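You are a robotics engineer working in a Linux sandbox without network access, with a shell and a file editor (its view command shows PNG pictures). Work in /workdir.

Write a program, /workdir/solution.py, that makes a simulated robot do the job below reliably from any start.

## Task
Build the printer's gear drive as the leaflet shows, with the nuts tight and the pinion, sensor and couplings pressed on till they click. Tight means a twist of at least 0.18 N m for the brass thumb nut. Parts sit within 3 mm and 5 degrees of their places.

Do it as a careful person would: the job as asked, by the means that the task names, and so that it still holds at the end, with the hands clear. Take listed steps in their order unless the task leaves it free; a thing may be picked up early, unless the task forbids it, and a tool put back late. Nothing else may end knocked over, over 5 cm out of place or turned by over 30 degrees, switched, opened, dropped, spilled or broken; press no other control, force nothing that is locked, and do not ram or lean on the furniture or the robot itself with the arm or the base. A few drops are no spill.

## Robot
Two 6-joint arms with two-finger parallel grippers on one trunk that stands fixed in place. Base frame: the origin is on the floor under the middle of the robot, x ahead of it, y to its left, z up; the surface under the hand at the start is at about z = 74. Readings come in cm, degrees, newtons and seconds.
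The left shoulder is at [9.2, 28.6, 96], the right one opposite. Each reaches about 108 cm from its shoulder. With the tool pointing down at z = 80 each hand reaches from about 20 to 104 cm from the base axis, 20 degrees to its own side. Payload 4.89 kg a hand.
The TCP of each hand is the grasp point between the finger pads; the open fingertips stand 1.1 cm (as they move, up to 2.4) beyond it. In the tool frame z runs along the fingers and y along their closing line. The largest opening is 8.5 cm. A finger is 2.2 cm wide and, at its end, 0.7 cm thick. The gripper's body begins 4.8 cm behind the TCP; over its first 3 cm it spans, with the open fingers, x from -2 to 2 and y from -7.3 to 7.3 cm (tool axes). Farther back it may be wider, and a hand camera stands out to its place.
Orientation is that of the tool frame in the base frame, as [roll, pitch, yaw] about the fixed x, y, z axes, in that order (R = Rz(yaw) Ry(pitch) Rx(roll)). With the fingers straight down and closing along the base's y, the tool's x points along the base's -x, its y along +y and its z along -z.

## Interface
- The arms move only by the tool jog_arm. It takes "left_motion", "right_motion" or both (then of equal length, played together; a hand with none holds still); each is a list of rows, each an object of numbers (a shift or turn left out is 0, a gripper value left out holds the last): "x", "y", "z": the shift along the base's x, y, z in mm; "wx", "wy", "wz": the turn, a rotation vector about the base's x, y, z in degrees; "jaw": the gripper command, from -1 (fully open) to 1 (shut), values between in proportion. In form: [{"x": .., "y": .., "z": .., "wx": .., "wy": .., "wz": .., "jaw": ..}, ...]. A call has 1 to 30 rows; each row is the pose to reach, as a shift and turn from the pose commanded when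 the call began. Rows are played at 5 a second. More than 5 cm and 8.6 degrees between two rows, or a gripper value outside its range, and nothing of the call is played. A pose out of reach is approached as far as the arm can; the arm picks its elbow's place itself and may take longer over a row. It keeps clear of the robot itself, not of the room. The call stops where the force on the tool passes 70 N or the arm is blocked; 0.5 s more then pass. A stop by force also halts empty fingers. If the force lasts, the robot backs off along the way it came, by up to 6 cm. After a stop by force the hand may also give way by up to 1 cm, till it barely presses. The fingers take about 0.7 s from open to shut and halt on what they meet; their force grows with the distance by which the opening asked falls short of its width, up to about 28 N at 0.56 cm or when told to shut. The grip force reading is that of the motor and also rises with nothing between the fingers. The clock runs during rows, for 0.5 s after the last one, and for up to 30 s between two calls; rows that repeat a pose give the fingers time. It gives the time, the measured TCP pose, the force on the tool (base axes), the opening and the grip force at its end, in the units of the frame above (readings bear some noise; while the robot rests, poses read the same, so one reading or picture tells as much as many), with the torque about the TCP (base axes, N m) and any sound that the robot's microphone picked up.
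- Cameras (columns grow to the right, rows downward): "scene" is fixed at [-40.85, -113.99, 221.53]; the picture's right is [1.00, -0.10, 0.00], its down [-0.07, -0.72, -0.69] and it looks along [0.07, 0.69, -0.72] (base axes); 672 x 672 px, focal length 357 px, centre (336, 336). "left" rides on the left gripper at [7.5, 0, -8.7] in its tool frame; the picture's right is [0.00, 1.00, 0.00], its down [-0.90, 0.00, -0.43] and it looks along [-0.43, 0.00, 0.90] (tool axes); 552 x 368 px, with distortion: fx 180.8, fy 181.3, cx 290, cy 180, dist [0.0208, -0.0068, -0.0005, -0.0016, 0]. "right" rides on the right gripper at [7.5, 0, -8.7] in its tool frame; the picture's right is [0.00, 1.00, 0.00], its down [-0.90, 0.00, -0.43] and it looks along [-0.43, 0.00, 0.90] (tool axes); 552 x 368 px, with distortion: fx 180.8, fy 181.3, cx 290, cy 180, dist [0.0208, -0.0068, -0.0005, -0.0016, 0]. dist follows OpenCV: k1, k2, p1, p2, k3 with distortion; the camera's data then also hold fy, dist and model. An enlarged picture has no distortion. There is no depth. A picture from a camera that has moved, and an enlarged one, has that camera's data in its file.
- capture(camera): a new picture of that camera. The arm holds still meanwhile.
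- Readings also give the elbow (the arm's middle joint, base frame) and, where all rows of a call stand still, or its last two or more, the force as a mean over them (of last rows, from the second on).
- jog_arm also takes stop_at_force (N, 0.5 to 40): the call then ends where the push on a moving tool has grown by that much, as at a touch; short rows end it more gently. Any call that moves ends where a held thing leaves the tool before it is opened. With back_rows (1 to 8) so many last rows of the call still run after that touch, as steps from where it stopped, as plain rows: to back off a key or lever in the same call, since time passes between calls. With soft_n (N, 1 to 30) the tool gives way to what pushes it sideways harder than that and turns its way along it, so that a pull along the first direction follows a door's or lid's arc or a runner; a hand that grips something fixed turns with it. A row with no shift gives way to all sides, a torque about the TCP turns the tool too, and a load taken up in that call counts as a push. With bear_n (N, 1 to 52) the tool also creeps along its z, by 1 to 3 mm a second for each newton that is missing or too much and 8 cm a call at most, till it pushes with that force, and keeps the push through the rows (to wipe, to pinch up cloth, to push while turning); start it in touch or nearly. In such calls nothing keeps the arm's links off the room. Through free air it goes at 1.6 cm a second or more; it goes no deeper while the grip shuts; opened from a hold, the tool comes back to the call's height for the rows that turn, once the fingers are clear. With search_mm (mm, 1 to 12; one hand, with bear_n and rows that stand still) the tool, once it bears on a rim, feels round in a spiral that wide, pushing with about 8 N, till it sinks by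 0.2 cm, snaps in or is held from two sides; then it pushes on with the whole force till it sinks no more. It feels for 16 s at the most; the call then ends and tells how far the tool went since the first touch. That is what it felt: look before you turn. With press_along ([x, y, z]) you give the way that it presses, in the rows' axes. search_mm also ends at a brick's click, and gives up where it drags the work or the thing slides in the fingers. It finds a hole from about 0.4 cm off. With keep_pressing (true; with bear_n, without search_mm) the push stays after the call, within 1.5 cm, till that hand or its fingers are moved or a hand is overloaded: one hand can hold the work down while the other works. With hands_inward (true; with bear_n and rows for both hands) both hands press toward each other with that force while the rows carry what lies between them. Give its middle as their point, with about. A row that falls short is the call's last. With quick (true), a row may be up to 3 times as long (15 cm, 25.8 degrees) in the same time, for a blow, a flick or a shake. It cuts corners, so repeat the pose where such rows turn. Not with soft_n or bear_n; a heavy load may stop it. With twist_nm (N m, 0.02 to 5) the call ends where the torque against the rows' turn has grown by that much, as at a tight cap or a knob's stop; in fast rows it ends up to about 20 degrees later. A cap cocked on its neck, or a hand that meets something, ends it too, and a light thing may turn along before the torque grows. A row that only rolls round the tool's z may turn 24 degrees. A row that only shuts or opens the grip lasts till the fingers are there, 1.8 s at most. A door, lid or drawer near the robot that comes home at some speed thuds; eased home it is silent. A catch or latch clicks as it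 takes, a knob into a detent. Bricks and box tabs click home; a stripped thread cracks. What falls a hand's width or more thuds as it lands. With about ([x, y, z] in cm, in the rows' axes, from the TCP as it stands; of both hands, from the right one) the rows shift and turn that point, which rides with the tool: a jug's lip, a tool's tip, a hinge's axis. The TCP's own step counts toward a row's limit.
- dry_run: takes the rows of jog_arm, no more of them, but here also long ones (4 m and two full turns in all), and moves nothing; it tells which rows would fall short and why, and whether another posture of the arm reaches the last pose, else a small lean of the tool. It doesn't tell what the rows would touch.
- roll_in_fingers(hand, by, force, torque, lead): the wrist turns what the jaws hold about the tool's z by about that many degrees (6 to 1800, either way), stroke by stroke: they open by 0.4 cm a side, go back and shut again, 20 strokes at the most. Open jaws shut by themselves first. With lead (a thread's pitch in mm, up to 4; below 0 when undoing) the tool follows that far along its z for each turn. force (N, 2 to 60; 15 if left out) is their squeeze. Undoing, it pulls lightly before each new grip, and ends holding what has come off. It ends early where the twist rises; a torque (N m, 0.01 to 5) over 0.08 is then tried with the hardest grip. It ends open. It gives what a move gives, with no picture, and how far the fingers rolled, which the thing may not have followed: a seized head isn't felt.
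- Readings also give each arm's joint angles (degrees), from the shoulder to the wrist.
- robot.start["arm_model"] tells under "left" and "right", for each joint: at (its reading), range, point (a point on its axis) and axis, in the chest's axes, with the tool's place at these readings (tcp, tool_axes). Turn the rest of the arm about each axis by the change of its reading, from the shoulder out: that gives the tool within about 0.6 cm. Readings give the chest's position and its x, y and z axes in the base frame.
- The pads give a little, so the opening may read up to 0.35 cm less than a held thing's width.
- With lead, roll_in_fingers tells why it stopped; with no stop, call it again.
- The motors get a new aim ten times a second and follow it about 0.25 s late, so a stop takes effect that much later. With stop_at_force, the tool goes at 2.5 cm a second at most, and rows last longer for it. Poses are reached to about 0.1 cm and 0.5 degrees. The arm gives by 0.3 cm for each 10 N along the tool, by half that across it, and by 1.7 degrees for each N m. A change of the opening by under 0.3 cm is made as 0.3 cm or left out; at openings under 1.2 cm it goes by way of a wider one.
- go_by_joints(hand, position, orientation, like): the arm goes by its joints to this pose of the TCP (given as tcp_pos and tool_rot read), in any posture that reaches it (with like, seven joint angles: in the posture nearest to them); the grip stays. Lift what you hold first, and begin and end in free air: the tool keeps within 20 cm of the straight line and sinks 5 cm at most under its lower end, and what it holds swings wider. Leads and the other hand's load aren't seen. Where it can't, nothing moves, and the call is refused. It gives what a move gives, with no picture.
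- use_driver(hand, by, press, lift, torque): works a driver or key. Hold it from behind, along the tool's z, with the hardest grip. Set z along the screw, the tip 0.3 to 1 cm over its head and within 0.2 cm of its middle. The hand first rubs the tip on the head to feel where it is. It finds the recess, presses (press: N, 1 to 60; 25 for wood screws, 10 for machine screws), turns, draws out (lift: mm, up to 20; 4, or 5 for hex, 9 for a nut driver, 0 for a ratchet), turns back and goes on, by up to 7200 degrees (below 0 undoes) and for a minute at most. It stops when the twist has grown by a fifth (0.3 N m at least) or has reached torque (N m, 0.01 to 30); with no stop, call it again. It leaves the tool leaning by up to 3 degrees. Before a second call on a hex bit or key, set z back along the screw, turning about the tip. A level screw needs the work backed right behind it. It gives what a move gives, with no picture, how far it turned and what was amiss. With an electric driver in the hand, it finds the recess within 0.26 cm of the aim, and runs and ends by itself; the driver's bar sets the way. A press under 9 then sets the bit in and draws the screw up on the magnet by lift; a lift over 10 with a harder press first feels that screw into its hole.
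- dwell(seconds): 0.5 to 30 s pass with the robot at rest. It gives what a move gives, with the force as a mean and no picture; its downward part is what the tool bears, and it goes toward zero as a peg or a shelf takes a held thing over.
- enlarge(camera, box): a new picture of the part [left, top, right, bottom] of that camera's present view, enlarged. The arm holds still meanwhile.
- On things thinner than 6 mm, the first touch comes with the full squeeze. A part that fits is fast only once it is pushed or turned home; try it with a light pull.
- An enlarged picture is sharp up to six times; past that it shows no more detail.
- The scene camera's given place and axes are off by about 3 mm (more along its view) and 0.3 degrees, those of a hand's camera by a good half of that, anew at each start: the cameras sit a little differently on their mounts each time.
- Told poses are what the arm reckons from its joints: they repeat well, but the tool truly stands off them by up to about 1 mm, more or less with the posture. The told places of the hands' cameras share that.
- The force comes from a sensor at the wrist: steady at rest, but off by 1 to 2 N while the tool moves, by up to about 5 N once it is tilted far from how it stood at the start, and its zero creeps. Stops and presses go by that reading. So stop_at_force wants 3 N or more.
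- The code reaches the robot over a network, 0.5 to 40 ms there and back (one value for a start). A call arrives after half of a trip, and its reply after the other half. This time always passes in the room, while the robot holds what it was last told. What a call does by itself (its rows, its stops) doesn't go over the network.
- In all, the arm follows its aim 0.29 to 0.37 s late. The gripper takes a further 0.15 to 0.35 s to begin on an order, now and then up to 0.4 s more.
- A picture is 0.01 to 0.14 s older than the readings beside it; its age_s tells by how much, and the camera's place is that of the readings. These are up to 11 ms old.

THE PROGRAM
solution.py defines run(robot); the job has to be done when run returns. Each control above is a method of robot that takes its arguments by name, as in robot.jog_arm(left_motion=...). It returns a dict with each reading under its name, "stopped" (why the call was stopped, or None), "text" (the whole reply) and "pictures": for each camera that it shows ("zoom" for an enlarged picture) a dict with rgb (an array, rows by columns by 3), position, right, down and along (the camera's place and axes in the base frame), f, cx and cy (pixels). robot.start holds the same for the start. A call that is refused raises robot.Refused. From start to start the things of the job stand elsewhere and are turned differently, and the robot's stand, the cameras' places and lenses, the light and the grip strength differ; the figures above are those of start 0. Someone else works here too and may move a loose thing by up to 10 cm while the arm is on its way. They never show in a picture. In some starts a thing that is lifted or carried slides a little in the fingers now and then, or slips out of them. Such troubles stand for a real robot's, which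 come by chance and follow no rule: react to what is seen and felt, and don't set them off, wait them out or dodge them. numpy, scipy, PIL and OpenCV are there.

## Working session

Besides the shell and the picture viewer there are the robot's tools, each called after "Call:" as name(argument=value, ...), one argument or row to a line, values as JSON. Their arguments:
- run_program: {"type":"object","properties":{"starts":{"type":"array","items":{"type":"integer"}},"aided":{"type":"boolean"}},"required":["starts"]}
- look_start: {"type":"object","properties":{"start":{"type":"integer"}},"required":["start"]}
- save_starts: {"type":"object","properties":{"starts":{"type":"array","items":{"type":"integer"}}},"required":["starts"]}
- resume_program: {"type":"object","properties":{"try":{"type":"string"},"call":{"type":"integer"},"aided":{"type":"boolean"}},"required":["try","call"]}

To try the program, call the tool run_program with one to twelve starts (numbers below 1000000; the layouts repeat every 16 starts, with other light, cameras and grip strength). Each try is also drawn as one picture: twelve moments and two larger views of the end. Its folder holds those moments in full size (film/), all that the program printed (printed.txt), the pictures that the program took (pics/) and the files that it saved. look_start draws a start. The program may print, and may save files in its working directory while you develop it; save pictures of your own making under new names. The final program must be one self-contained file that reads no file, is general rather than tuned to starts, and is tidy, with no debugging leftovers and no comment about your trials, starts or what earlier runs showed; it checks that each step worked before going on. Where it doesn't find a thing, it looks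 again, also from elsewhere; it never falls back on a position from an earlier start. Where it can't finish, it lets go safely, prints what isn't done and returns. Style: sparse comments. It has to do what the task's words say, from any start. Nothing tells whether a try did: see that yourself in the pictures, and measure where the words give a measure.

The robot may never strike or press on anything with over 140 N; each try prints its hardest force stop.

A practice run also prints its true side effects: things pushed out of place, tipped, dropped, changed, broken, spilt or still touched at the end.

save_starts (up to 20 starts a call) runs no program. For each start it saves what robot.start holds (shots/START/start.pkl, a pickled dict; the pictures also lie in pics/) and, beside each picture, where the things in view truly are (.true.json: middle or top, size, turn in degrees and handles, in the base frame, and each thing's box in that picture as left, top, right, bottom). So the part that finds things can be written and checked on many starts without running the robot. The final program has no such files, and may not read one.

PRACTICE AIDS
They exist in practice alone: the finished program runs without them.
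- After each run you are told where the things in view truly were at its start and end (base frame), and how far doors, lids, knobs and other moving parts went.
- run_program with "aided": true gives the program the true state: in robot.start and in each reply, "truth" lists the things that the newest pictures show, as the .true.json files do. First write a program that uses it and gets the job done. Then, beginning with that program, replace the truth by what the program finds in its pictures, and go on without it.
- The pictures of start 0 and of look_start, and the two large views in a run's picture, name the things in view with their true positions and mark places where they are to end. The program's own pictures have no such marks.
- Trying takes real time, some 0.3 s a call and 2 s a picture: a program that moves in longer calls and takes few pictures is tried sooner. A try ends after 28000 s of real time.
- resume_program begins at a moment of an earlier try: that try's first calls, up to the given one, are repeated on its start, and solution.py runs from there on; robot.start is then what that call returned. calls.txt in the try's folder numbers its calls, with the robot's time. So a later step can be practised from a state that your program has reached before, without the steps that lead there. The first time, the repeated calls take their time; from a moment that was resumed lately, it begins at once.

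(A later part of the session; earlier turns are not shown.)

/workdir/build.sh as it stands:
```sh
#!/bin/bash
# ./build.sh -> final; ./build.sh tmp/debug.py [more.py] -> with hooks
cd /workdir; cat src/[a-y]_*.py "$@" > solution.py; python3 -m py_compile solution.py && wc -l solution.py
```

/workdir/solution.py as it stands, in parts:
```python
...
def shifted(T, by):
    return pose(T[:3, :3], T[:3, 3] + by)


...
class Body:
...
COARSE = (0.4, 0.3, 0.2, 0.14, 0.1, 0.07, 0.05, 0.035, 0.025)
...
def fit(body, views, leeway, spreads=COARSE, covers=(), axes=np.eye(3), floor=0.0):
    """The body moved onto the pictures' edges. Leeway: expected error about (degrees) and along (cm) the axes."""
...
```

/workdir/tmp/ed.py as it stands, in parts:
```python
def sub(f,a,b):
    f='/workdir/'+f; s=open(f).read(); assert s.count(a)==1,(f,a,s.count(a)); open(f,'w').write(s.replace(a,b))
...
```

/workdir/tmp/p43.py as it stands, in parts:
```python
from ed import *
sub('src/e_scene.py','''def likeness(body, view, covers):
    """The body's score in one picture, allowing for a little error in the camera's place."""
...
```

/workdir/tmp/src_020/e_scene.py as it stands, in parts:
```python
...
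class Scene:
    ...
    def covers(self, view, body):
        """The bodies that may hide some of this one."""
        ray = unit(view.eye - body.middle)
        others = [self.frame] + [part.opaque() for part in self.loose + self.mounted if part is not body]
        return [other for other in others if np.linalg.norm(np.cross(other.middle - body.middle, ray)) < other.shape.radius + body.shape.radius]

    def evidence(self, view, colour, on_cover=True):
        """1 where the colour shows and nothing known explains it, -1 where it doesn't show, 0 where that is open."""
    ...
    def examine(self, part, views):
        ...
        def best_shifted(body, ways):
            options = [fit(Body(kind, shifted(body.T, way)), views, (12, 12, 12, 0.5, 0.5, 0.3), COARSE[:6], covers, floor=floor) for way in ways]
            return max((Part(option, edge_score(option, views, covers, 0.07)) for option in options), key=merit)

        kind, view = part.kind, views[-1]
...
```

```bash
cd /workdir && ./build.sh && cp -r src tmp/src_021 && cp solution.py tmp/solution_021.py && wc solution.py && awk '{ if (length($0)>140) print FILENAME": "FNR": "length($0) }' solution.py; python -c "import ast,sys; ast.parse(open('solution.py').read())"; python -m pyflakes solution.py 2>&1 | head; grep -n "open(\|pickle\|trial\|layout" solution.py; sed -n 1,330p solution.py
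```

```text
1706 solution.py
 1706 10838 87123 solution.py
solution.py: 830: 144
solution.py: 946: 146
python3.13: No module named pyflakes
1241:def way_to_open(hand, part, obstacles):
1519:        slide, T = way_to_open(hand, part, self.obstacles(part)), shifted(hand.T, -0.1 * Z)
"""Builds the printer's gear drive. Lengths are in cm, poses are 4x4 matrices in the base frame."""
import functools
import itertools
import re
from collections import namedtuple

import cv2
import numpy as np
from scipy.ndimage import binary_fill_holes
from scipy.spatial.transform import Rotation

X, Y, Z = np.eye(3)


def unit(v):
    return v / (np.linalg.norm(v, axis=-1, keepdims=True) + 1e-12)


def dot(a, b):
    return (a * b).sum(-1)


def turn(axis, degrees):
    return cv2.Rodrigues(np.radians(degrees) * np.asarray(axis, float))[0]


def rotvec(R):
    return Rotation.from_matrix(R).as_rotvec(degrees=True)


def angle(a, b):
    return np.degrees(np.arccos(np.clip(dot(unit(a), unit(b)), -1, 1)))


def turned(A, B):
    return np.degrees(np.arccos(np.clip(((A[..., :3, :3] * B[..., :3, :3]).sum((-1, -2)) - 1) / 2, -1, 1)))


def swing(a, b):
    """The least turn that takes direction a to direction b."""
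    axis = np.cross(a, b)
    if np.linalg.norm(axis) < 1e-6:
        axis = np.cross(a, X if abs(a[0]) < 0.9 else Y)
    return turn(unit(axis), angle(a, b))


def pose(R=np.eye(3), p=(0, 0, 0)):
    T = np.eye(4)
    T[:3, :3], T[:3, 3] = R, p
    return T


def inv(T):
    return pose(T[:3, :3].T, -T[:3, :3].T @ T[:3, 3])


def apply(T, points):
    return np.asarray(points, float) @ T[:3, :3].T + T[:3, 3]


def shifted(T, by):
    return pose(T[:3, :3], T[:3, 3] + by)


def backed(T, by):
    return T @ pose(p=-Z * by)


def nudged(T, step, pivot):
    """T turned about the pivot by step[:3] (radians) and shifted by step[3:]."""
    R = cv2.Rodrigues(np.array(step[:3], float))[0]
    return pose(R, pivot - R @ pivot + step[3:]) @ T


def spaced(a, b, gap):
    n = max(1, int(np.ceil(abs(b - a) / gap)))
    return a + (b - a) * (np.arange(n) + 0.5) / n


def circle(n):
    a = (np.arange(n) + 0.5) * 2 * np.pi / n
    return np.c_[np.cos(a), np.sin(a), np.zeros(n)]


class Rod:
    """An upright cylinder, with or without teeth."""

    def __init__(self, r, z0, z1, x=0.0, y=0.0, teeth=False, sharp=True):
        self.r, self.z0, self.z1, self.teeth, self.sharp = r, z0, z1, teeth, sharp
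        self.middle = np.array([x, y, (z0 + z1) / 2])
        self.half = np.array([r, r, (z1 - z0) / 2])

    def distance(self, points):
        d = points - self.middle
        a, b = np.hypot(d[:, 0], d[:, 1]) - self.r, np.abs(d[:, 2]) - self.half[2]
        return np.hypot(np.maximum(a, 0), np.maximum(b, 0)) + np.minimum(np.maximum(a, b), 0)

    def hides(self, points, eye, grow):
        p, d = points - self.middle, eye - points + 1e-9
        r, h = self.r + grow - 0.1 * self.teeth, self.half[2] + grow
        a, b = (d[:, :2] ** 2).sum(1), (p[:, :2] * d[:, :2]).sum(1)
        disc = b * b - a * ((p[:, :2] ** 2).sum(1) - r * r)
        root = np.sqrt(np.maximum(disc, 0))
        t0, t1 = (-h - p[:, 2]) / d[:, 2], (h - p[:, 2]) / d[:, 2]
        near = np.maximum(np.maximum((-b - root) / a, np.minimum(t0, t1)), 0)
        return (disc > 0) & (near < np.minimum(np.minimum((root - b) / a, np.maximum(t0, t1)), 1))

    def corners(self, gap=0.3):
        rim = circle(max(12, int(6.3 * self.r / gap))) * self.r + self.middle
        return np.r_[rim - Z * self.half[2], rim + Z * self.half[2]]

    def surface(self, gap):
        rings = [(self.r, z) for z in np.linspace(-1, 1, int(2 * self.half[2] / gap) + 2)]
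        rings += [(r, z) for r in np.arange(self.r - gap, 0, -gap) for z in (-1, 1)]
        return np.concatenate([circle(int(6.3 * r / gap) + 3) * r + self.middle + Z * z * self.half[2] for r, z in rings])

    def edges(self, eye, gap):
        if not self.sharp:
            return np.zeros((0, 7))
        out = [ring_edges(self.middle + Z * self.half[2] * side, self.r - 0.09 * self.teeth, gap, self.teeth) for side in (-1, 1)]
        away = (eye - self.middle) * [1, 1, 0]
        reach = np.linalg.norm(away)
        if reach > 1.5 * self.r:
            for side in (-1, 1):
                p = self.middle + turn(Z, side * np.degrees(np.arccos(self.r / reach))) @ away * self.r / reach
                steep = reach / np.linalg.norm(eye - self.middle)
                out.append(line_edges(p - Z * self.half[2], p + Z * self.half[2], gap / steep, self.teeth))
        return np.concatenate(out)


class Block:
    def __init__(self, x0, x1, y0, y1, z0, z1):
        self.middle = np.array([x0 + x1, y0 + y1, z0 + z1]) / 2
        self.half = np.abs([x1 - x0, y1 - y0, z1 - z0]) / 2

    def distance(self, points):
        d = np.abs(points - self.middle) - self.half
        return np.sqrt((np.maximum(d, 0) ** 2).sum(1)) + np.minimum(d.max(1), 0)

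    def hides(self, points, eye, grow):
        p, d = points - self.middle, eye - points + 1e-9
        t0, t1 = (-self.half - grow - p) / d, (self.half + grow - p) / d
        return np.maximum(np.minimum(t0, t1).max(1), 0) < np.minimum(np.maximum(t0, t1).min(1), 1)

    def corners(self):
        return np.array(list(itertools.product((-1, 1), repeat=3))) * self.half + self.middle

    def surface(self, gap):
        axes = [np.linspace(-1, 1, int(2 * h / gap) + 2) for h in self.half]
        grid = np.stack(np.meshgrid(*axes), -1).reshape(-1, 3)
        return grid[np.abs(grid).max(1) == 1] * self.half + self.middle

    def edges(self, eye, gap):
        c = self.corners()
        return np.concatenate([line_edges(c[i], c[i | bit], gap) for i in range(8) for bit in (1, 2, 4) if not i & bit])


def ring_edges(middle, r, gap, toothed=False):
    """Edge samples are rows of point, direction and whether the edge is toothed."""
    c = circle(max(12, int(6.3 * r / gap)))
    return np.c_[c * r + middle, -c[:, 1], c[:, 0], c[:, 2], np.full(len(c), float(toothed))]


def line_edges(a, b, gap, toothed=False):
    a, b = np.array(a, float), np.array(b, float)
    t = spaced(0, 1, gap / np.linalg.norm(b - a))[:, None]
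    return np.c_[a + t * (b - a), np.tile(unit(b - a), (len(t), 1)), np.full(len(t), float(toothed))]


class Shape:
    """Solids, with the marks (bores, holes, slots) that show on them."""

    def __init__(self, solids, marks=(), gap=0.15):
        self.solids, self.marks, self.gap = solids, list(marks), gap
        self.corners = np.concatenate([s.corners() for s in solids] or [edges[:, :3] for edges in marks])
        self.middle = (self.corners.min(0) + self.corners.max(0)) / 2
        self.radius = np.linalg.norm(self.corners - self.middle, axis=1).max()
        self.height = self.corners[:, 2].max()


class Body:
    def __init__(self, shape, T):
        self.shape, self.T = shape, T

    @property
    def middle(self):
        return apply(self.T, self.shape.middle)

    @property
    def axis(self):
        return self.T[:3, 2]

    def corners(self):
        return apply(self.T, self.shape.corners)

    def distance(self, points):
        local = apply(inv(self.T), points)
        return np.min([s.distance(local) for s in self.shape.solids], axis=0)

    def hides(self, points, eye, grow):
        back = inv(self.T)
        local, eye = apply(back, points), apply(back, eye)
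        return sum((s.hides(local, eye, grow) for s in self.shape.solids), np.zeros(len(points))) > 0

    def edges(self, eye, covers=()):
        local_eye = apply(inv(self.T), eye)
        e = np.concatenate([s.edges(local_eye, self.shape.gap) for s in self.shape.solids] + self.shape.marks)
        points = apply(self.T, e[:, :3])
        seen = ~self.hides(points, eye, -0.012)
        for other in covers:
            seen &= ~other.hides(points, eye, 0.06)
        return points[seen], e[seen, 3:6] @ self.T[:3, :3].T, e[seen, 6] > 0


# The frame: x to its back, y to its left, z up from the plate. Pins are (x, y, height).
TABLE = 74.0
PLATE = TABLE + 3.0
PINS = {
    "pinion": (-3.79, 0.0, 1.39), "idler": (-3.34, 2.56, 2.57), "main": (-1.33, -2.07, 2.57),
    "drum": (3.8, -4.08, 4.07), "step": (0.27, -7.04, 2.57), "bridge": (-2.68, -4.97, 2.57),
    "reduction": (0.62, 4.0, 2.57), "clutch": (-4.03, 7.79, 2.57), "fuser": (2.71, 7.51, 4.07),
    "relay": (-0.74, 6.91, 2.57), "left stud": (0.0, 10.6, 4.47), "back stud": (4.4, -10.22, 4.47),
    "front stud": (-4.4, -10.22, 4.47),
}
STUDS = ("left stud", "back stud", "front stud")
SHAFTS = ("fuser", "drum")
TAB = (5.05, 1.39, 0.43)
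PLACES = {**PINS, "tab": TAB, "studs": (0.0, 0.0, 4.47)}
LOWER, UPPER, GEAR_TOP = (0.0, 0.85), (0.95, 1.75), 2.7
SLEEVE_TOP, COVER_TOP = 2.8, 3.1
SEAT_HEIGHTS = {"cover": SLEEVE_TOP, "nut": COVER_TOP, "coupling": 3.15}
PRESSED = ("sensor", "pinion", "coupling")
GEARS = ("idler", "main", "drum", "step", "bridge", "reduction", "clutch", "fuser", "relay")
STEPS = ([("sensor", "tab"), ("pinion", "pinion")] + [(name, name) for name in GEARS] + [("sleeve", stud) for stud in STUDS]
         + [("cover", "studs")] + [("nut", stud) for stud in STUDS] + [("coupling", shaft) for shaft in SHAFTS])
SPINS = np.array([pose(turn(Z, degrees)) for degrees in range(0, 360, 15)])


def bore(z, r=0.31, x=0.0, y=0.0):
    return ring_edges(np.array([x, y, z]), r, 0.07)


def outline(half_x, half_y, z):
    c = [(-half_x, -half_y, z), (half_x, -half_y, z), (half_x, half_y, z), (-half_x, half_y, z)]
    return [line_edges(c[i - 1], c[i], 0.12) for i in range(4)]


class Kind(Shape):
    """A kind of part: its colour, the range of its brightness against the wood's, and how many the drive has."""

    def __init__(self, name, colour, solids, marks, gap=0.15, count=1, shade=(-9, 9), reversible=False):
        super().__init__(solids, marks, gap)
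        self.name, self.colour, self.count, self.shade, self.reversible = name, colour, count, shade, reversible
        self.least_score = 0.45 if colour in ("grey", "yellow") else 0.3
        self.round = isinstance(solids[0], Rod)
        self.coloured = Shape(solids[1:] if name == "cover" else solids)
        self.skin = np.concatenate([s.surface(0.5) for s in solids])
        self.spins = SPINS[::1 if self.round else 24 if name == "cover" else 12]
        self.flip = pose(turn(X, 180), Z * self.height)
        self.ends = np.array([np.eye(4), self.flip][:1 + reversible])
        self.attitudes = self.families()
        self.centre = np.average([s.middle for s in solids], axis=0, weights=[s.half.prod() for s in solids])
        self.lowest = min(self.lift(family[0]) for family in self.attitudes)

    def families(self):
        """The ways it may lie, each with its turns about the vertical."""
        if self.name == "cover":
            return [[turn(Z, yaw) for yaw in range(0, 360, 6)]]
        if not self.round:
            faces = [turn(X, 90)] + [turn(Y, tilt) for tilt in (0, 70, 90, 110, 180)]
            return [[turn(Z, yaw) @ face for yaw in range(0, 360, 15)] for face in faces]
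        tilts = range(0, 91 if self.reversible else 181, 15)
        return [[turn(axis, tilt) for axis in circle(max(1, round(24 * np.sin(np.radians(tilt)))))] for tilt in tilts]

    def lift(self, R):
        return ((self.centre - self.corners) @ R[2]).max()

    def odds(self, R):
        """How likely it is to rest this way."""
        if R[2, 2] > 0.993:
            return 1.0
        return np.exp((self.lowest - self.lift(R)) / 2.5) * (0.92 if R[2, 2] > -0.5 else 0.8)


def gear(name, colour, lower=None, upper=None, foot=None, **more):
    solids = [Rod(lower, *LOWER, teeth=True) if lower else Rod(foot or 0.6, 0, UPPER[0])]
    if upper:
        solids.append(Rod(upper, *UPPER, teeth=True))
    solids.append(Rod(0.6, UPPER[1] if upper else LOWER[1], GEAR_TOP))
    return Kind(name, colour, solids, [bore(0), bore(GEAR_TOP)], reversible=not (lower or foot), **more)


KINDS = {kind.name: kind for kind in (
    gear("main", "grey", 2.5, 1.09, shade=(-0.25, 9)), gear("idler", "grey", 1.91, shade=(-1.2, 0)),
    gear("bridge", "grey", None, 2.32, shade=(-9, -0.4)), gear("step", "red", 2.11, 1.42), gear("drum", "blue", 2.7),
    gear("reduction", "yellow", 2.5, 1.27), gear("relay", "green", None, 2.08), gear("fuser", "orange", None, 1.6),
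    gear("clutch", "purple", None, 1.52, 1.1),
    Kind("pinion", "yellow", [Rod(0.89, 0, 0.82, teeth=True), Rod(0.6, 0.82, 2.2)], [bore(0), bore(2.2)], 0.12),
    Kind("sensor", "teal", [Block(-0.6, 0.6, -1.3, 1.3, 0, 1.42), Block(-0.6, 0.6, -1.3, -0.41, 1.42, 2.2),
                            Block(-0.6, 0.6, 0.41, 1.3, 1.42, 2.2)], outline(0.25, 0.7, 0)),
    Kind("sleeve", "grey", [Rod(0.705, 0, SLEEVE_TOP)], [bore(0, 0.325), bore(SLEEVE_TOP, 0.325)], 0.12, 3, (-0.8, 9), True),
    Kind("nut", "yellow", [Rod(0.7, 0, 0.48), Rod(1.32, 0.48, 1.5)], [bore(0, 0.33), bore(1.5, 0.33)], 0.12, 3),
    Kind("coupling", "grey", [Rod(0.9, 0, 1.4), Rod(0.6, 1.4, 1.7, sharp=False)], [bore(0)], 0.12, 2, (-9, -0.35)),
    Kind("cover", "green", [Block(-6, 6, -11.8, 11.8, 0, 0.3), Block(-1.41, -0.81, -2.6, 2.6, 0.3, 2.3)],
         [bore(0.3, 0.36, *PINS[name][:2]) for name in STUDS + SHAFTS], 0.3),
)}
FRAME = Shape([Block(-7.16, 7.16, -12.43, 12.43, -0.3, 0), Block(TAB[0] - 0.22, TAB[0] + 0.22, TAB[1] - 0.7, TAB[1] + 0.7, 0, TAB[2])]
              + [Rod(0.295, 0, h - 0.176, x, y) for x, y, h in PINS.values()],
              [bore(h, 0.176, x, y) for x, y, h in PINS.values()], 0.3)
FEET = Shape([Rod(0.9, TABLE - PLATE, -0.3, x, y) for x in (-6, 6) for y in (-11.3, 11.3)])
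BOARD = Block(-12.5, 12.5, -13.5, 13.5, -0.6, 0)
BOARDS = (Shape([BOARD] + [Rod(0.25, 0, 1.2, x, y) for x in (-8.4, 0, 8.4) for y in (-8.83, 0, 8.83)], gap=0.3),
          Shape([BOARD] + [Rod(0.25, 0, 1.2, -4.25, y) for y in (1.6, 6.1, 10.6)]
                + [Block(0.1, 11.8, y - 0.38, y + 0.38, 0, 0.8) for y in (-7.05, 7.05)], gap=0.3))
LEAFLET = Shape([Block(-0.3, 12, -21.3, 21.3, -4, 28.5)])
LEAFLET_LEAN = 20


# Colours are log(red / green) and log(blue / green), less those of the wooden top; a third figure is log brightness.
WOOD, BOARD_TONE, PLATE_TONE = (0.18, -0.3, 4.8), (-0.25, 0.34, -0.13), (-0.15, 0.23, 0.15)
COLOURS = [("grey", -0.15, 0.25), ("yellow", -0.02, -0.46), ("yellow", 0.1, -0.8), ("wood", 0, 0), ("wood", 0.05, -0.1),
           ("board", -0.25, 0.34), ("board", -0.3, 0.4), ("blue", -0.52, 0.63), ("purple", 0.08, 0.72), ("red", 0.55, 0.16),
           ("green", -0.57, -0.27), ("orange", 0.37, -0.22), ("orange", 0.45, -0.65), ("teal", -0.89, 0.23)]


def disc(radius):
    return cv2.getStructuringElement(cv2.MORPH_ELLIPSE, (2 * int(radius + 0.5) + 1,) * 2)


class View:
```

```bash
cd /workdir/tmp && cat > e2.py <<'EOF'
from ed import *
sub('src/e_scene.py','''        return [other for other in others if np.linalg.norm(np.cross(other.middle - body.middle, ray)) < other.shape.radius + body.shape.radius]
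''','''        return [other for other in others
                if np.linalg.norm(np.cross(other.middle - body.middle, ray)) < other.shape.radius + body.shape.radius]
''')
sub('src/e_scene.py','''            options = [fit(Body(kind, shifted(body.T, way)), views, (12, 12, 12, 0.5, 0.5, 0.3), COARSE[:6], covers, floor=floor) for way in ways]
''','''            options = [fit(Body(kind, shifted(body.T, way)), views, (12, 12, 12, 0.5, 0.5, 0.3), COARSE[:6], covers, floor=floor)
                       for way in ways]
''')
EOF
python e2.py; cd ..; ./build.sh; rm -rf tmp/src_021; cp -r src tmp/src_021; cp solution.py tmp/solution_021.py; awk '{ if (length($0)>140) print FILENAME": "FNR": "length($0) }' solution.py; python -c "
import importlib.util
s=importlib.util.spec_from_file_location('s','solution.py'); m=importlib.util.module_from_spec(s); s.loader.exec_module(m); print(m.run)"; tail -15 solution.py; rm -rf __pycache__; df -h /workdir | tail -1
```

```text
1708 solution.py
<function run at 0x7f4839d42980>
        raise Stuck(f"the {kind.name} couldn't be fitted")


def run(robot):
    builder, steps = Builder(robot), list(STEPS)
    try:
        builder.prepare()
        while steps:
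            builder.mount(KINDS[steps[0][0]], steps[0][1])
            steps.pop(0)
    except (Stuck, Retry, robot.Refused) as why:
        print(f"Stopped: {why}. Not done:", ", ".join(f"{name} ({place})" for name, place in steps))
        builder.put_aside()
    if builder.hand:
        builder.park(builder.hand)
/dev/vda        252G  4.8G   77G   6% /
```

Call:
run_program(
  starts=[82,83,84,85,86,87,88,89,90,91,92,93],
)

```text
start 82: the program ran to its end; ended at 1469 s after 464 calls; force stops 0; side effects: none; picture: runs/021_start82/film.png
truly, at the start (base frame, cm): main gear middle [89.2, 22.2, 75.9], turned -172.0 degrees; bridge gear middle [74.3, 36.6, 76.0], turned -74.0 degrees; step gear middle [89.7, 15.8, 75.9], turned -179.0 degrees; drum gear middle [73.0, 19.4, 75.9], turned -90.0 degrees; idler gear middle [84.1, 30.8, 75.9], turned -52.0 degrees; reduction gear middle [94.6, 30.2, 75.8], turned 70.0 degrees; relay gear middle [81.2, 16.4, 75.9], turned -52.0 degrees; fuser gear middle [82.0, 22.9, 75.9], turned -24.0 degrees; clutch gear middle [75.0, 28.5, 75.9], turned 28.0 degrees; gear cover middle [93.3, -35.6, 76.3], turned 4.0 degrees; spacer sleeve middle [88.4, -16.1, 74.6], turned 179.0 degrees; spacer sleeve middle [78.6, -21.3, 76.0], turned 63.0 degrees; spacer sleeve middle [87.8, -22.9, 76.0], turned -132.0 degrees; brass thumb nut middle [71.6, -21.0, 75.3], turned -89.0 degrees; brass thumb nut middle [71.7, -26.8, 75.3], turned -89.0 degrees; brass thumb nut middle [59.4, -37.6, 74.7], turned 18.0 degrees
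truly, at the end (base frame, cm): main gear middle [80.1, -3.4, 78.3], turned 143.0 degrees; bridge gear middle [78.8, -6.4, 78.3], turned -162.0 degrees; step gear middle [81.8, -8.4, 78.3], turned 123.0 degrees; drum gear middle [85.2, -5.3, 78.3], turned -102.0 degrees; idler gear middle [78.0, 1.2, 78.3], turned -111.0 degrees; reduction gear middle [81.9, 2.6, 78.3], turned 56.0 degrees; relay gear middle [80.5, 5.5, 78.3], turned -96.0 degrees; fuser gear middle [83.9, 6.2, 78.3], turned -10.0 degrees; clutch gear middle [77.2, 6.3, 78.3], turned 0.0 degrees; gear cover middle [81.3, -1.3, 80.9], turned -89.0 degrees; spacer sleeve middle [77.2, -11.6, 78.4], turned 141.0 degrees; spacer sleeve middle [81.2, 9.3, 78.4], turned 127.0 degrees; spacer sleeve middle [86.0, -11.5, 78.4], turned -87.0 degrees; brass thumb nut middle [81.2, 9.2, 80.8], turned -66.0 degrees; brass thumb nut middle [86.0, -11.5, 80.8], turned -104.0 degrees; brass thumb nut middle [77.2, -11.6, 80.8], turned 29.0 degrees
pinion for pinion: it slipped out of the fingers
fuser for fuser: it isn't where it was seen
fuser for fuser: it isn't where it was seen

start 83: the program ran to its end; ended at 1413 s after 440 calls; force stops 0; side effects: none; picture: runs/021_start83/film.png
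truly, at the start (base frame, cm): main gear middle [81.4, 30.9, 75.9], turned 108.0 degrees; bridge gear middle [69.5, 38.1, 75.9], turned 42.0 degrees; step gear middle [83.1, 21.4, 75.9], turned 1.0 degrees; drum gear middle [73.0, 19.4, 75.9], turned -90.0 degrees; idler gear middle [93.2, 39.6, 75.9], turned 67.0 degrees; reduction gear middle [92.8, 21.5, 75.9], turned 74.0 degrees; relay gear middle [79.2, 37.2, 76.0], turned -180.0 degrees; fuser gear middle [91.7, 11.2, 75.3], turned -161.0 degrees; clutch gear middle [69.7, 29.9, 75.9], turned 149.0 degrees; gear cover middle [87.4, -30.8, 76.5], turned -90.0 degrees; spacer sleeve middle [74.3, -30.7, 76.0], turned -98.0 degrees; spacer sleeve middle [79.0, -29.8, 76.0], turned 104.0 degrees; spacer sleeve middle [76.2, -16.5, 75.4], turned -70.0 degrees; brass thumb nut middle [71.6, -20.0, 75.3], turned -90.0 degrees; brass thumb nut middle [71.6, -25.8, 75.3], turned -90.0 degrees; brass thumb nut middle [51.6, -29.8, 74.7], turned 8.0 degrees
truly, at the end (base frame, cm): main gear middle [80.5, -3.3, 78.3], turned 65.0 degrees; bridge gear middle [79.2, -6.2, 78.3], turned -50.0 degrees; step gear middle [82.1, -8.3, 78.3], turned -49.0 degrees; drum gear middle [85.6, -5.4, 78.3], turned -103.0 degrees; idler gear middle [78.6, 1.3, 78.3], turned -39.0 degrees; reduction gear middle [82.5, 2.7, 78.3], turned 29.0 degrees; relay gear middle [81.2, 5.6, 78.3], turned 133.0 degrees; fuser gear middle [84.6, 6.2, 78.3], turned 146.0 degrees; clutch gear middle [78.0, 6.5, 78.3], turned 119.0 degrees; gear cover middle [81.9, -1.3, 80.9], turned -91.0 degrees; spacer sleeve middle [82.0, 9.3, 78.4], turned -41.0 degrees; spacer sleeve middle [86.1, -11.5, 78.4], turned 104.0 degrees; spacer sleeve middle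 [77.4, -11.4, 78.4], turned -100.0 degrees; brass thumb nut middle [82.0, 9.3, 80.8], turned -102.0 degrees; brass thumb nut middle [86.2, -11.5, 80.8], turned -90.0 degrees; brass thumb nut middle [77.4, -11.4, 80.8], turned -8.0 degrees

start 84: the program ran to its end; ended at 1645 s after 514 calls; force stops 0; side effects: none; picture: runs/021_start84/film.png
truly, at the start (base frame, cm): main gear middle [81.4, 33.2, 75.9], turned -90.0 degrees; bridge gear middle [70.5, 41.3, 75.9], turned 93.0 degrees; step gear middle [90.6, 26.8, 75.9], turned 69.0 degrees; drum gear middle [73.0, 24.4, 75.9], turned -90.0 degrees; idler gear middle [87.6, 39.4, 75.9], turned 118.0 degrees; reduction gear middle [89.8, 33.2, 75.9], turned -90.0 degrees; relay gear middle [78.6, 44.2, 75.9], turned 176.0 degrees; fuser gear middle [90.9, 46.4, 75.9], turned -1.0 degrees; clutch gear middle [74.7, 33.5, 75.9], turned 83.0 degrees; gear cover middle [88.5, -25.8, 76.5], turned 99.0 degrees; spacer sleeve middle [75.3, -16.6, 76.0], turned -54.0 degrees; spacer sleeve middle [77.7, -41.5, 74.6], turned -175.0 degrees; spacer sleeve middle [76.3, -21.4, 76.0], turned -59.0 degrees; brass thumb nut middle [71.6, -15.0, 75.3], turned -90.0 degrees; brass thumb nut middle [71.6, -20.8, 75.3], turned -90.0 degrees; brass thumb nut middle [60.6, -22.0, 74.7], turned -83.0 degrees
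truly, at the end (base frame, cm): main gear middle [80.2, 1.6, 78.3], turned -89.0 degrees; bridge gear middle [78.8, -1.3, 78.3], turned 17.0 degrees; step gear middle [81.8, -3.4, 78.3], turned 38.0 degrees; drum gear middle [85.3, -0.5, 78.3], turned -87.0 degrees; idler gear middle [78.3, 6.2, 78.3], turned 9.0 degrees; reduction gear middle [82.3, 7.6, 78.3], turned -157.0 degrees; relay gear middle [81.0, 10.6, 78.3], turned 143.0 degrees; fuser gear middle [84.5, 11.1, 78.3], turned 8.0 degrees; clutch gear middle [77.7, 11.5, 78.3], turned 83.0 degrees; gear cover middle [81.6, 3.6, 80.9], turned -92.0 degrees; spacer sleeve middle [85.9, -6.6, 78.4], turned -42.0 degrees; spacer sleeve middle [77.1, -6.4, 78.4], turned -84.0 degrees; spacer sleeve middle [81.8, 14.3, 78.4], turned -11.0 degrees; brass thumb nut middle [77.0, -6.5, 80.8], turned -124.0 degrees; brass thumb nut middle [81.8, 14.3, 80.8], turned -94.0 degrees; brass thumb nut middle [85.8, -6.6, 80.8], turned -85.0 degrees
step for step: it slipped out of the fingers
sleeve for back stud: it isn't where it was seen
sleeve for front stud: it isn't where it was seen
sleeve for front stud: it isn't where it was seen
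sleeve for front stud: it slipped out of the fingers
sleeve for front stud: it isn't where it was seen

start 85: the program ran to its end; ended at 1799 s after 615 calls; force stops 0; side effects: none; picture: runs/021_start85/film.png
truly, at the start (base frame, cm): main gear middle [78.6, 29.4, 75.9], turned -8.0 degrees; bridge gear middle [70.0, 39.6, 75.9], turned -139.0 degrees; step gear middle [91.0, 14.8, 75.9], turned -176.0 degrees; drum gear middle [73.0, 19.4, 75.9], turned -90.0 degrees; idler gear middle [90.7, 34.1, 75.9], turned -176.0 degrees; reduction gear middle [89.8, 28.2, 75.9], turned -90.0 degrees; relay gear middle [81.8, 22.6, 75.9], turned 33.0 degrees; fuser gear middle [83.4, 38.8, 75.9], turned -52.0 degrees; clutch gear middle [71.2, 25.0, 75.9], turned 174.0 degrees; gear cover middle [87.4, -30.8, 76.5], turned -90.0 degrees; spacer sleeve middle [73.2, -30.2, 76.0], turned 127.0 degrees; spacer sleeve middle [81.3, -14.9, 74.6], turned -6.0 degrees; spacer sleeve middle [78.1, -46.9, 74.6], turned 177.0 degrees; brass thumb nut middle [71.6, -20.0, 75.3], turned -90.0 degrees; brass thumb nut middle [71.6, -25.8, 75.3], turned -90.0 degrees; brass thumb nut middle [64.1, -33.9, 74.7], turned 5.0 degrees
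truly, at the end (base frame, cm): main gear middle [80.2, -3.3, 78.3], turned -51.0 degrees; bridge gear middle [79.0, -6.2, 78.3], turned -157.0 degrees; step gear middle [81.9, -8.2, 78.3], turned 126.0 degrees; drum gear middle [85.4, -5.2, 78.3], turned -113.0 degrees; idler gear middle [78.2, 1.3, 78.3], turned 81.0 degrees; reduction gear middle [82.1, 2.8, 78.3], turned -149.0 degrees; relay gear middle [80.7, 5.7, 78.3], turned -6.0 degrees; fuser gear middle [84.1, 6.4, 78.3], turned -81.0 degrees; clutch gear middle [77.4, 6.5, 78.3], turned 145.0 degrees; gear cover middle [81.5, -1.3, 80.9], turned -89.0 degrees; spacer sleeve middle [81.3, 9.4, 78.4], turned -173.0 degrees; spacer sleeve middle [77.4, -11.5, 78.4], turned -53.0 degrees; spacer sleeve middle [86.2, -11.3, 78.4], turned -111.0 degrees; brass thumb nut middle [77.4, -11.5, 80.8], turned -76.0 degrees; brass thumb nut middle [81.3, 9.4, 80.8], turned -82.0 degrees; brass thumb nut middle [86.2, -11.3, 80.8], turned -9.0 degrees
pinion for pinion: it slipped out of the fingers
main for main: it slipped out of the fingers
drum for drum: it slipped out of the fingers
bridge for bridge: it slipped out of the fingers
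sleeve for back stud: it slipped out of the fingers
sleeve for front stud: it isn't where it was seen
sleeve for front stud: it isn't where it was seen
sleeve for front stud: it isn't where it was seen
sleeve for front stud: it isn't where it was seen
sleeve for front stud: it isn't where it was seen

start 86: the program ran to its end; ended at 1597 s after 500 calls; force stops 0; side effects: none; picture: runs/021_start86/film.png
truly, at the start (base frame, cm): main gear middle [81.8, 39.3, 75.9], turned -51.0 degrees; bridge gear middle [72.3, 37.9, 75.9], turned -173.0 degrees; step gear middle [89.8, 47.4, 75.8], turned -150.0 degrees; drum gear middle [93.2, 25.6, 75.9], turned -1.0 degrees; idler gear middle [93.6, 39.8, 75.9], turned 28.0 degrees; reduction gear middle [71.4, 47.7, 75.7], turned -101.0 degrees; relay gear middle [81.4, 24.4, 75.9], turned -90.0 degrees; fuser gear middle [78.3, 46.6, 75.9], turned 104.0 degrees; clutch gear middle [71.9, 30.7, 75.9], turned -139.0 degrees; gear cover middle [87.4, -25.8, 76.5], turned -90.0 degrees; spacer sleeve middle [76.2, -18.7, 76.0], turned -5.0 degrees; spacer sleeve middle [75.7, -25.8, 76.0], turned 166.0 degrees; spacer sleeve middle [83.3, -40.0, 75.4], turned -33.0 degrees; brass thumb nut middle [71.6, -15.0, 75.3], turned -90.0 degrees; brass thumb nut middle [60.1, -19.0, 74.7], turned -129.0 degrees; brass thumb nut middle [58.0, -29.3, 74.7], turned -76.0 degrees
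truly, at the end (base frame, cm): main gear middle [80.5, 1.6, 78.3], turned -51.0 degrees; bridge gear middle [79.1, -1.2, 78.3], turned -128.0 degrees; step gear middle [82.0, -3.3, 78.3], turned -132.0 degrees; drum gear middle [85.5, -0.4, 78.3], turned -43.0 degrees; idler gear middle [78.5, 6.2, 78.3], turned -83.0 degrees; reduction gear middle [82.4, 7.7, 78.3], turned -130.0 degrees; relay gear middle [81.1, 10.6, 78.3], turned -102.0 degrees; fuser gear middle [84.6, 11.2, 78.3], turned 93.0 degrees; clutch gear middle [77.8, 11.5, 78.3], turned -139.0 degrees; gear cover middle [81.7, 3.6, 80.9], turned -90.0 degrees; spacer sleeve middle [86.1, -6.6, 78.4], turned 37.0 degrees; spacer sleeve middle [81.9, 14.3, 78.4], turned -144.0 degrees; spacer sleeve middle [77.3, -6.5, 78.4], turned -10.0 degrees; brass thumb nut middle [86.1, -6.5, 80.8], turned -120.0 degrees; brass thumb nut middle [77.3, -6.5, 80.8], turned -130.0 degrees; brass thumb nut middle [81.9, 14.3, 80.8], turned -62.0 degrees
pinion for pinion: it slipped out of the fingers
pinion for pinion: it isn't where it was seen
step for step: it slipped out of the fingers
coupling for fuser: it slipped out of the fingers
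coupling for drum: it isn't where it was seen
coupling for drum: it isn't where it was seen

start 87: the program ran to its end; ended at 1525 s after 465 calls; force stops 0; side effects: none; picture: runs/021_start87/film.png
truly, at the start (base frame, cm): main gear middle [80.5, 36.3, 75.9], turned 17.0 degrees; bridge gear middle [69.4, 44.1, 75.9], turned 150.0 degrees; step gear middle [80.5, 26.8, 75.9], turned 57.0 degrees; drum gear middle [73.0, 24.4, 75.9], turned -90.0 degrees; idler gear middle [80.2, 47.9, 75.7], turned -88.0 degrees; reduction gear middle [93.0, 38.1, 75.9], turned -115.0 degrees; relay gear middle [93.2, 47.5, 75.3], turned 176.0 degrees; fuser gear middle [90.0, 30.6, 75.9], turned 65.0 degrees; clutch gear middle [73.3, 35.3, 75.9], turned -11.0 degrees; gear cover middle [93.9, -29.9, 76.3], turned -3.0 degrees; spacer sleeve middle [78.8, -24.9, 76.0], turned -167.0 degrees; spacer sleeve middle [87.0, -20.8, 76.0], turned -73.0 degrees; spacer sleeve middle [78.4, -11.6, 75.4], turned -158.0 degrees; brass thumb nut middle [71.6, -20.8, 75.3], turned -90.0 degrees; brass thumb nut middle [51.6, -33.5, 74.7], turned 34.0 degrees; drive coupling middle [66.1, -26.4, 74.7], turned -175.0 degrees
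truly, at the end (base frame, cm): main gear middle [80.2, 1.5, 78.3], turned 11.0 degrees; bridge gear middle [78.8, -1.4, 78.3], turned 77.0 degrees; step gear middle [81.7, -3.5, 78.3], turned 51.0 degrees; drum gear middle [85.3, -0.6, 78.3], turned -88.0 degrees; idler gear middle [78.2, 6.2, 78.3], turned -169.0 degrees; reduction gear middle [82.2, 7.5, 78.3], turned -102.0 degrees; relay gear middle [81.0, 10.4, 78.3], turned 84.0 degrees; fuser gear middle [84.4, 11.0, 78.3], turned 5.0 degrees; clutch gear middle [77.7, 11.4, 78.3], turned -14.0 degrees; gear cover middle [81.5, 3.5, 80.9], turned -91.0 degrees; spacer sleeve middle [76.9, -6.6, 78.4], turned -142.0 degrees; spacer sleeve middle [85.7, -6.8, 78.4], turned -28.0 degrees; spacer sleeve middle [81.8, 14.1, 78.4], turned -68.0 degrees; brass thumb nut middle [76.9, -6.6, 80.8], turned -164.0 degrees; brass thumb nut middle [85.7, -6.8, 80.8], turned -90.0 degrees; brass thumb nut middle [81.8, 14.1, 80.8], turned 47.0 degrees
pinion for pinion: the grip missed

start 88: the program ran to its end; ended at 1447 s after 448 calls; force stops 0; side effects: none; picture: runs/021_start88/film.png
truly, at the start (base frame, cm): main gear middle [80.6, 27.8, 75.9], turned -142.0 degrees; bridge gear middle [71.3, 35.8, 75.9], turned 44.0 degrees; step gear middle [83.9, 11.8, 75.9], turned -173.0 degrees; drum gear middle [74.3, 15.3, 75.9], turned -88.0 degrees; idler gear middle [84.5, 37.6, 75.9], turned 76.0 degrees; reduction gear middle [93.5, 36.0, 75.9], turned 159.0 degrees; relay gear middle [82.4, 18.3, 75.9], turned 74.0 degrees; fuser gear middle [93.3, 14.2, 75.9], turned 47.0 degrees; clutch gear middle [67.5, 26.1, 75.3], turned -74.0 degrees; gear cover middle [87.4, -35.8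, 76.5], turned -90.0 degrees; spacer sleeve middle [73.0, -30.6, 76.0], turned -79.0 degrees; spacer sleeve middle [77.9, -26.9, 76.0], turned 48.0 degrees; spacer sleeve middle [77.2, -34.2, 76.0], turned -90.0 degrees; brass thumb nut middle [75.8, -21.4, 74.8], turned -171.0 degrees; brass thumb nut middle [59.3, -31.7, 74.7], turned 0.0 degrees; brass thumb nut middle [68.0, -47.9, 75.0], turned 162.0 degrees
truly, at the end (base frame, cm): main gear middle [80.4, -8.3, 78.3], turned -157.0 degrees; bridge gear middle [79.1, -11.2, 78.3], turned -14.0 degrees; step gear middle [82.1, -13.2, 78.3], turned 127.0 degrees; drum gear middle [85.5, -10.2, 78.3], turned -53.0 degrees; idler gear middle [78.3, -3.7, 78.3], turned 14.0 degrees; reduction gear middle [82.2, -2.2, 78.3], turned 99.0 degrees; relay gear middle [80.8, 0.7, 78.3], turned 34.0 degrees; fuser gear middle [84.2, 1.4, 78.3], turned 51.0 degrees; clutch gear middle [77.5, 1.5, 78.3], turned -44.0 degrees; gear cover middle [81.6, -6.3, 80.9], turned -89.0 degrees; spacer sleeve middle [86.2, -16.3, 78.4], turned -80.0 degrees; spacer sleeve middle [77.4, -16.5, 78.4], turned 41.0 degrees; spacer sleeve middle [81.5, 4.4, 78.4], turned -29.0 degrees; brass thumb nut middle [86.2, -16.3, 80.8], turned 100.0 degrees; brass thumb nut middle [81.5, 4.4, 80.8], turned -12.0 degrees; brass thumb nut middle [77.4, -16.5, 80.8], turned 168.0 degrees
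sensor for tab: it isn't where it was seen

start 89: the program ran to its end; ended at 1426 s after 457 calls; force stops 0; side effects: none; picture: runs/021_start89/film.png
truly, at the start (base frame, cm): main gear middle [83.2, 37.4, 75.8], turned -85.0 degrees; bridge gear middle [72.6, 36.2, 75.9], turned 3.0 degrees; step gear middle [89.1, 16.6, 75.9], turned -2.0 degrees; drum gear middle [73.0, 14.4, 75.9], turned -90.0 degrees; idler gear middle [92.5, 32.8, 75.9], turned -25.0 degrees; reduction gear middle [92.4, 26.2, 75.9], turned -104.0 degrees; relay gear middle [79.8, 15.4, 76.0], turned 80.0 degrees; fuser gear middle [85.4, 29.3, 75.9], turned -27.0 degrees; clutch gear middle [71.5, 21.9, 75.9], turned 5.0 degrees; gear cover middle [87.4, -35.8, 76.5], turned -90.0 degrees; spacer sleeve middle [85.0, -19.7, 74.6], turned -178.0 degrees; spacer sleeve middle [74.1, -32.8, 76.0], turned 175.0 degrees; spacer sleeve middle [79.1, -30.8, 76.0], turned 156.0 degrees; brass thumb nut middle [78.5, -26.7, 75.3], turned 73.0 degrees; brass thumb nut middle [70.0, -31.4, 75.3], turned -16.0 degrees; brass thumb nut middle [56.6, -36.9, 74.7], turned 28.0 degrees
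truly, at the end (base frame, cm): main gear middle [80.2, -8.5, 78.3], turned -99.0 degrees; bridge gear middle [78.9, -11.4, 78.3], turned -55.0 degrees; step gear middle [81.8, -13.4, 78.3], turned -57.0 degrees; drum gear middle [85.3, -10.4, 78.3], turned -57.0 degrees; idler gear middle [78.1, -3.9, 78.3], turned -129.0 degrees; reduction gear middle [82.0, -2.5, 78.3], turned -166.0 degrees; relay gear middle [80.6, 0.4, 78.3], turned 67.0 degrees; fuser gear middle [84.1, 1.1, 78.3], turned -73.0 degrees; clutch gear middle [77.3, 1.3, 78.3], turned 7.0 degrees; gear cover middle [81.5, -6.4, 80.9], turned -89.0 degrees; spacer sleeve middle [77.2, -16.7, 78.4], turned -173.0 degrees; spacer sleeve middle [81.3, 4.2, 78.4], turned -124.0 degrees; spacer sleeve middle [86.0, -16.5, 78.4], turned 157.0 degrees; brass thumb nut middle [77.2, -16.7, 80.8], turned 56.0 degrees; brass thumb nut middle [81.3, 4.2, 80.8], turned -34.0 degrees; brass thumb nut middle [86.0, -16.6, 80.8], turned 17.0 degrees
nut for front stud: it isn't where it was seen

start 90: the program ran to its end; ended at 1671 s after 542 calls; force stops 0; side effects: none; picture: runs/021_start90/film.png
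truly, at the start (base frame, cm): main gear middle [86.4, 23.2, 75.9], turned -90.0 degrees; bridge gear middle [75.9, 36.0, 75.9], turned -162.0 degrees; step gear middle [95.4, 18.9, 75.9], turned -173.0 degrees; drum gear middle [78.0, 14.4, 75.9], turned -90.0 degrees; idler gear middle [99.4, 28.7, 75.8], turned 48.0 degrees; reduction gear middle [88.7, 33.8, 75.9], turned -179.0 degrees; relay gear middle [88.1, 15.8, 76.0], turned 44.0 degrees; fuser gear middle [82.3, 38.0, 75.3], turned 161.0 degrees; clutch gear middle [80.8, 29.1, 75.9], turned 26.0 degrees; gear cover middle [92.4, -35.8, 76.5], turned -90.0 degrees; spacer sleeve middle [80.8, -30.2, 76.0], turned 114.0 degrees; spacer sleeve middle [79.5, -35.2, 76.0], turned -177.0 degrees; spacer sleeve middle [88.1, -50.0, 75.4], turned 102.0 degrees; brass thumb nut middle [76.6, -25.0, 75.3], turned -90.0 degrees; brass thumb nut middle [62.5, -27.1, 74.7], turned 92.0 degrees; brass thumb nut middle [67.2, -36.6, 74.7], turned -112.0 degrees
truly, at the end (base frame, cm): main gear middle [85.2, -8.6, 78.3], turned -149.0 degrees; bridge gear middle [83.7, -11.5, 78.3], turned 175.0 degrees; step gear middle [86.6, -13.6, 78.3], turned 138.0 degrees; drum gear middle [90.2, -10.7, 78.3], turned -98.0 degrees; idler gear middle [83.2, -3.9, 78.3], turned 36.0 degrees; reduction gear middle [87.3, -2.6, 78.3], turned 176.0 degrees; relay gear middle [86.0, 0.3, 78.3], turned -4.0 degrees; fuser gear middle [89.4, 0.9, 78.3], turned 83.0 degrees; clutch gear middle [82.7, 1.3, 78.3], turned 23.0 degrees; gear cover middle [86.5, -6.6, 80.9], turned -92.0 degrees; spacer sleeve middle [86.8, 4.1, 78.4], turned -143.0 degrees; spacer sleeve middle [81.8, -16.7, 78.4], turned -143.0 degrees; spacer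 sleeve middle [90.6, -16.9, 78.4], turned 169.0 degrees; brass thumb nut middle [81.9, -16.6, 80.8], turned -97.0 degrees; brass thumb nut middle [90.7, -16.9, 80.8], turned 70.0 degrees; brass thumb nut middle [86.8, 4.0, 80.8], turned -92.0 degrees
sensor for tab: it can't be brought to its place as it is held
idler for idler: it isn't where it was seen
sleeve for left stud: it isn't where it was seen

start 91: the program ran to its end; ended at 1454 s after 452 calls; force stops 0; side effects: none; picture: runs/021_start91/film.png
truly, at the start (base frame, cm): main gear middle [93.2, 46.4, 75.9], turned -84.0 degrees; bridge gear middle [69.0, 46.7, 75.9], turned 163.0 degrees; step gear middle [82.9, 34.8, 75.9], turned -9.0 degrees; drum gear middle [73.0, 29.4, 75.9], turned -90.0 degrees; idler gear middle [86.7, 47.6, 75.9], turned -79.0 degrees; reduction gear middle [89.8, 38.2, 75.9], turned -90.0 degrees; relay gear middle [81.6, 26.8, 75.9], turned 119.0 degrees; fuser gear middle [87.8, 29.5, 75.9], turned 171.0 degrees; clutch gear middle [75.6, 40.7, 75.9], turned 16.0 degrees; gear cover middle [87.4, -20.8, 76.5], turned -90.0 degrees; spacer sleeve middle [77.2, -10.0, 76.0], turned -90.0 degrees; spacer sleeve middle [77.2, -14.6, 76.0], turned -90.0 degrees; spacer sleeve middle [81.2, -6.3, 75.4], turned -175.0 degrees; brass thumb nut middle [71.6, -10.0, 75.3], turned -90.0 degrees; brass thumb nut middle [71.6, -15.8, 75.3], turned -90.0 degrees; brass thumb nut middle [61.3, -19.7, 74.7], turned -158.0 degrees
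truly, at the end (base frame, cm): main gear middle [80.4, 6.7, 78.3], turned -143.0 degrees; bridge gear middle [79.1, 3.8, 78.3], turned -170.0 degrees; step gear middle [82.0, 1.8, 78.3], turned -10.0 degrees; drum gear middle [85.5, 4.8, 78.3], turned -86.0 degrees; idler gear middle [78.3, 11.3, 78.3], turned 177.0 degrees; reduction gear middle [82.3, 12.8, 78.3], turned -150.0 degrees; relay gear middle [80.9, 15.7, 78.3], turned 103.0 degrees; fuser gear middle [84.3, 16.3, 78.3], turned -160.0 degrees; clutch gear middle [77.6, 16.5, 78.3], turned 11.0 degrees; gear cover middle [81.7, 8.8, 80.9], turned -89.0 degrees; spacer sleeve middle [81.6, 19.4, 78.4], turned -55.0 degrees; spacer sleeve middle [86.2, -1.4, 78.4], turned -96.0 degrees; spacer sleeve middle [77.4, -1.4, 78.4], turned 127.0 degrees; brass thumb nut middle [81.6, 19.4, 80.8], turned -137.0 degrees; brass thumb nut middle [86.2, -1.4, 80.8], turned -135.0 degrees; brass thumb nut middle [77.4, -1.5, 80.8], turned -145.0 degrees

start 92: the program ran to its end; ended at 1524 s after 459 calls; force stops 0; side effects: none; picture: runs/021_start92/film.png
truly, at the start (base frame, cm): main gear middle [86.1, 34.4, 75.9], turned 171.0 degrees; bridge gear middle [78.0, 37.0, 75.9], turned -90.0 degrees; step gear middle [93.0, 34.4, 75.9], turned -93.0 degrees; drum gear middle [78.0, 19.4, 75.9], turned -90.0 degrees; idler gear middle [100.1, 38.3, 75.7], turned 174.0 degrees; reduction gear middle [93.8, 41.4, 75.9], turned 103.0 degrees; relay gear middle [89.0, 26.3, 75.9], turned 37.0 degrees; fuser gear middle [85.2, 45.1, 75.3], turned -162.0 degrees; clutch gear middle [80.2, 26.7, 75.9], turned -10.0 degrees; gear cover middle [92.4, -30.8, 76.5], turned -90.0 degrees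; spacer sleeve middle [79.0, -32.2, 76.0], turned 90.0 degrees; spacer sleeve middle [83.1, -27.8, 76.0], turned -127.0 degrees; spacer sleeve middle [89.9, -15.0, 74.6], turned 6.0 degrees; brass thumb nut middle [82.3, -17.9, 75.3], turned 77.0 degrees; brass thumb nut middle [76.6, -25.8, 75.3], turned -90.0 degrees; brass thumb nut middle [61.3, -36.7, 74.7], turned -114.0 degrees
truly, at the end (base frame, cm): main gear middle [84.9, -3.4, 78.3], turned 172.0 degrees; bridge gear middle [83.5, -6.3, 78.3], turned -104.0 degrees; step gear middle [86.5, -8.4, 78.3], turned -170.0 degrees; drum gear middle [90.0, -5.4, 78.3], turned -104.0 degrees; idler gear middle [82.9, 1.2, 78.3], turned 114.0 degrees; reduction gear middle [86.8, 2.6, 78.3], turned 87.0 degrees; relay gear middle [85.5, 5.5, 78.3], turned -38.0 degrees; fuser gear middle [88.9, 6.1, 78.3], turned -137.0 degrees; clutch gear middle [82.2, 6.4, 78.3], turned -9.0 degrees; gear cover middle [86.2, -1.3, 80.9], turned -90.0 degrees; spacer sleeve middle [86.2, 9.2, 78.4], turned 150.0 degrees; spacer sleeve middle [90.7, -11.5, 78.4], turned -142.0 degrees; spacer sleeve middle [81.9, -11.6, 78.4], turned 52.0 degrees; brass thumb nut middle [86.2, 9.2, 80.8], turned 24.0 degrees; brass thumb nut middle [90.7, -11.6, 80.8], turned -108.0 degrees; brass thumb nut middle [81.9, -11.6, 80.8], turned -91.0 degrees
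sleeve for left stud: it isn't where it was seen

start 93: the program ran to its end; ended at 1449 s after 446 calls; force stops 0; side effects: none; picture: runs/021_start93/film.png
truly, at the start (base frame, cm): main gear middle [81.4, 28.2, 75.9], turned -90.0 degrees; bridge gear middle [71.1, 38.9, 75.9], turned 13.0 degrees; step gear middle [87.7, 14.9, 75.9], turned -8.0 degrees; drum gear middle [73.0, 19.4, 75.9], turned -90.0 degrees; idler gear middle [88.7, 43.0, 75.6], turned -107.0 degrees; reduction gear middle [92.8, 27.3, 75.9], turned -104.0 degrees; relay gear middle [81.4, 19.4, 75.9], turned -90.0 degrees; fuser gear middle [86.2, 33.9, 75.9], turned 105.0 degrees; clutch gear middle [74.9, 28.8, 75.9], turned 20.0 degrees; gear cover middle [87.4, -30.8, 76.5], turned -90.0 degrees; spacer sleeve middle [76.6, -22.7, 76.0], turned -171.0 degrees; spacer sleeve middle [75.5, -26.0, 76.0], turned 146.0 degrees; spacer sleeve middle [74.2, -35.2, 76.0], turned 136.0 degrees; brass thumb nut middle [71.6, -20.0, 75.3], turned -90.0 degrees; brass thumb nut middle [71.6, -25.8, 75.3], turned -90.0 degrees; brass thumb nut middle [71.1, -43.1, 75.3], turned -39.0 degrees
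truly, at the end (base frame, cm): main gear middle [80.2, -3.4, 78.3], turned -122.0 degrees; bridge gear middle [78.9, -6.4, 78.3], turned -76.0 degrees; step gear middle [81.9, -8.3, 78.3], turned -66.0 degrees; drum gear middle [85.3, -5.3, 78.3], turned -92.0 degrees; idler gear middle [78.1, 1.2, 78.3], turned 148.0 degrees; reduction gear middle [82.0, 2.7, 78.3], turned -168.0 degrees; relay gear middle [80.6, 5.5, 78.3], turned -138.0 degrees; fuser gear middle [84.0, 6.2, 78.3], turned 49.0 degrees; clutch gear middle [77.3, 6.3, 78.3], turned -10.0 degrees; gear cover middle [81.5, -1.4, 80.9], turned -88.0 degrees; spacer sleeve middle [77.4, -11.7, 78.4], turned -170.0 degrees; spacer sleeve middle [81.3, 9.3, 78.4], turned -169.0 degrees; spacer sleeve middle [86.1, -11.4, 78.4], turned 129.0 degrees; brass thumb nut middle [86.2, -11.4, 80.8], turned -103.0 degrees; brass thumb nut middle [81.2, 9.3, 80.8], turned -98.0 degrees; brass thumb nut middle [77.4, -11.6, 80.8], turned -35.0 degrees
pinion for pinion: it isn't where it was seen
```

```bash
cd /workdir && ls runs/021_start82 runs/021_start82/film && head -5 runs/021_start82/calls.txt | cut -c1-250 && grep -n "roll_in" runs/021_start82/calls.txt | cut -c1-300 && grep -c . runs/021_start82/calls.txt; grep -il "snap\|click" runs/021_start82/*.txt; ls runs/021_start82/pics | tail -5
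```

```text
runs/021_start82:
calls.txt
film
film.png
pics
printed.txt
solution.py

runs/021_start82/film:
00_0s.png
01_34s.png
02_86s.png
03_137s.png
04_198s.png
05_286s.png
06_421s.png
07_585s.png
08_814s.png
09_1017s.png
10_1292s.png
11_1469s.png
1 2.5 s jog_arm
2 5.0 s jog_arm
3 5.0 s enlarge
4 6.9 s jog_arm
5 6.9 s enlarge
361:361 887.1 s roll_in_fingers
365:365 962.1 s roll_in_fingers
369:369 983.7 s roll_in_fingers
391:391 1092.1 s roll_in_fingers
394:394 1163.5 s roll_in_fingers
397:397 1184.0 s roll_in_fingers
418:418 1292.0 s roll_in_fingers
421:421 1364.5 s roll_in_fingers
424:424 1385.1 s roll_in_fingers
464
504_zoom.png
511_zoom.json
511_zoom.png
519_zoom.json
519_zoom.png
```

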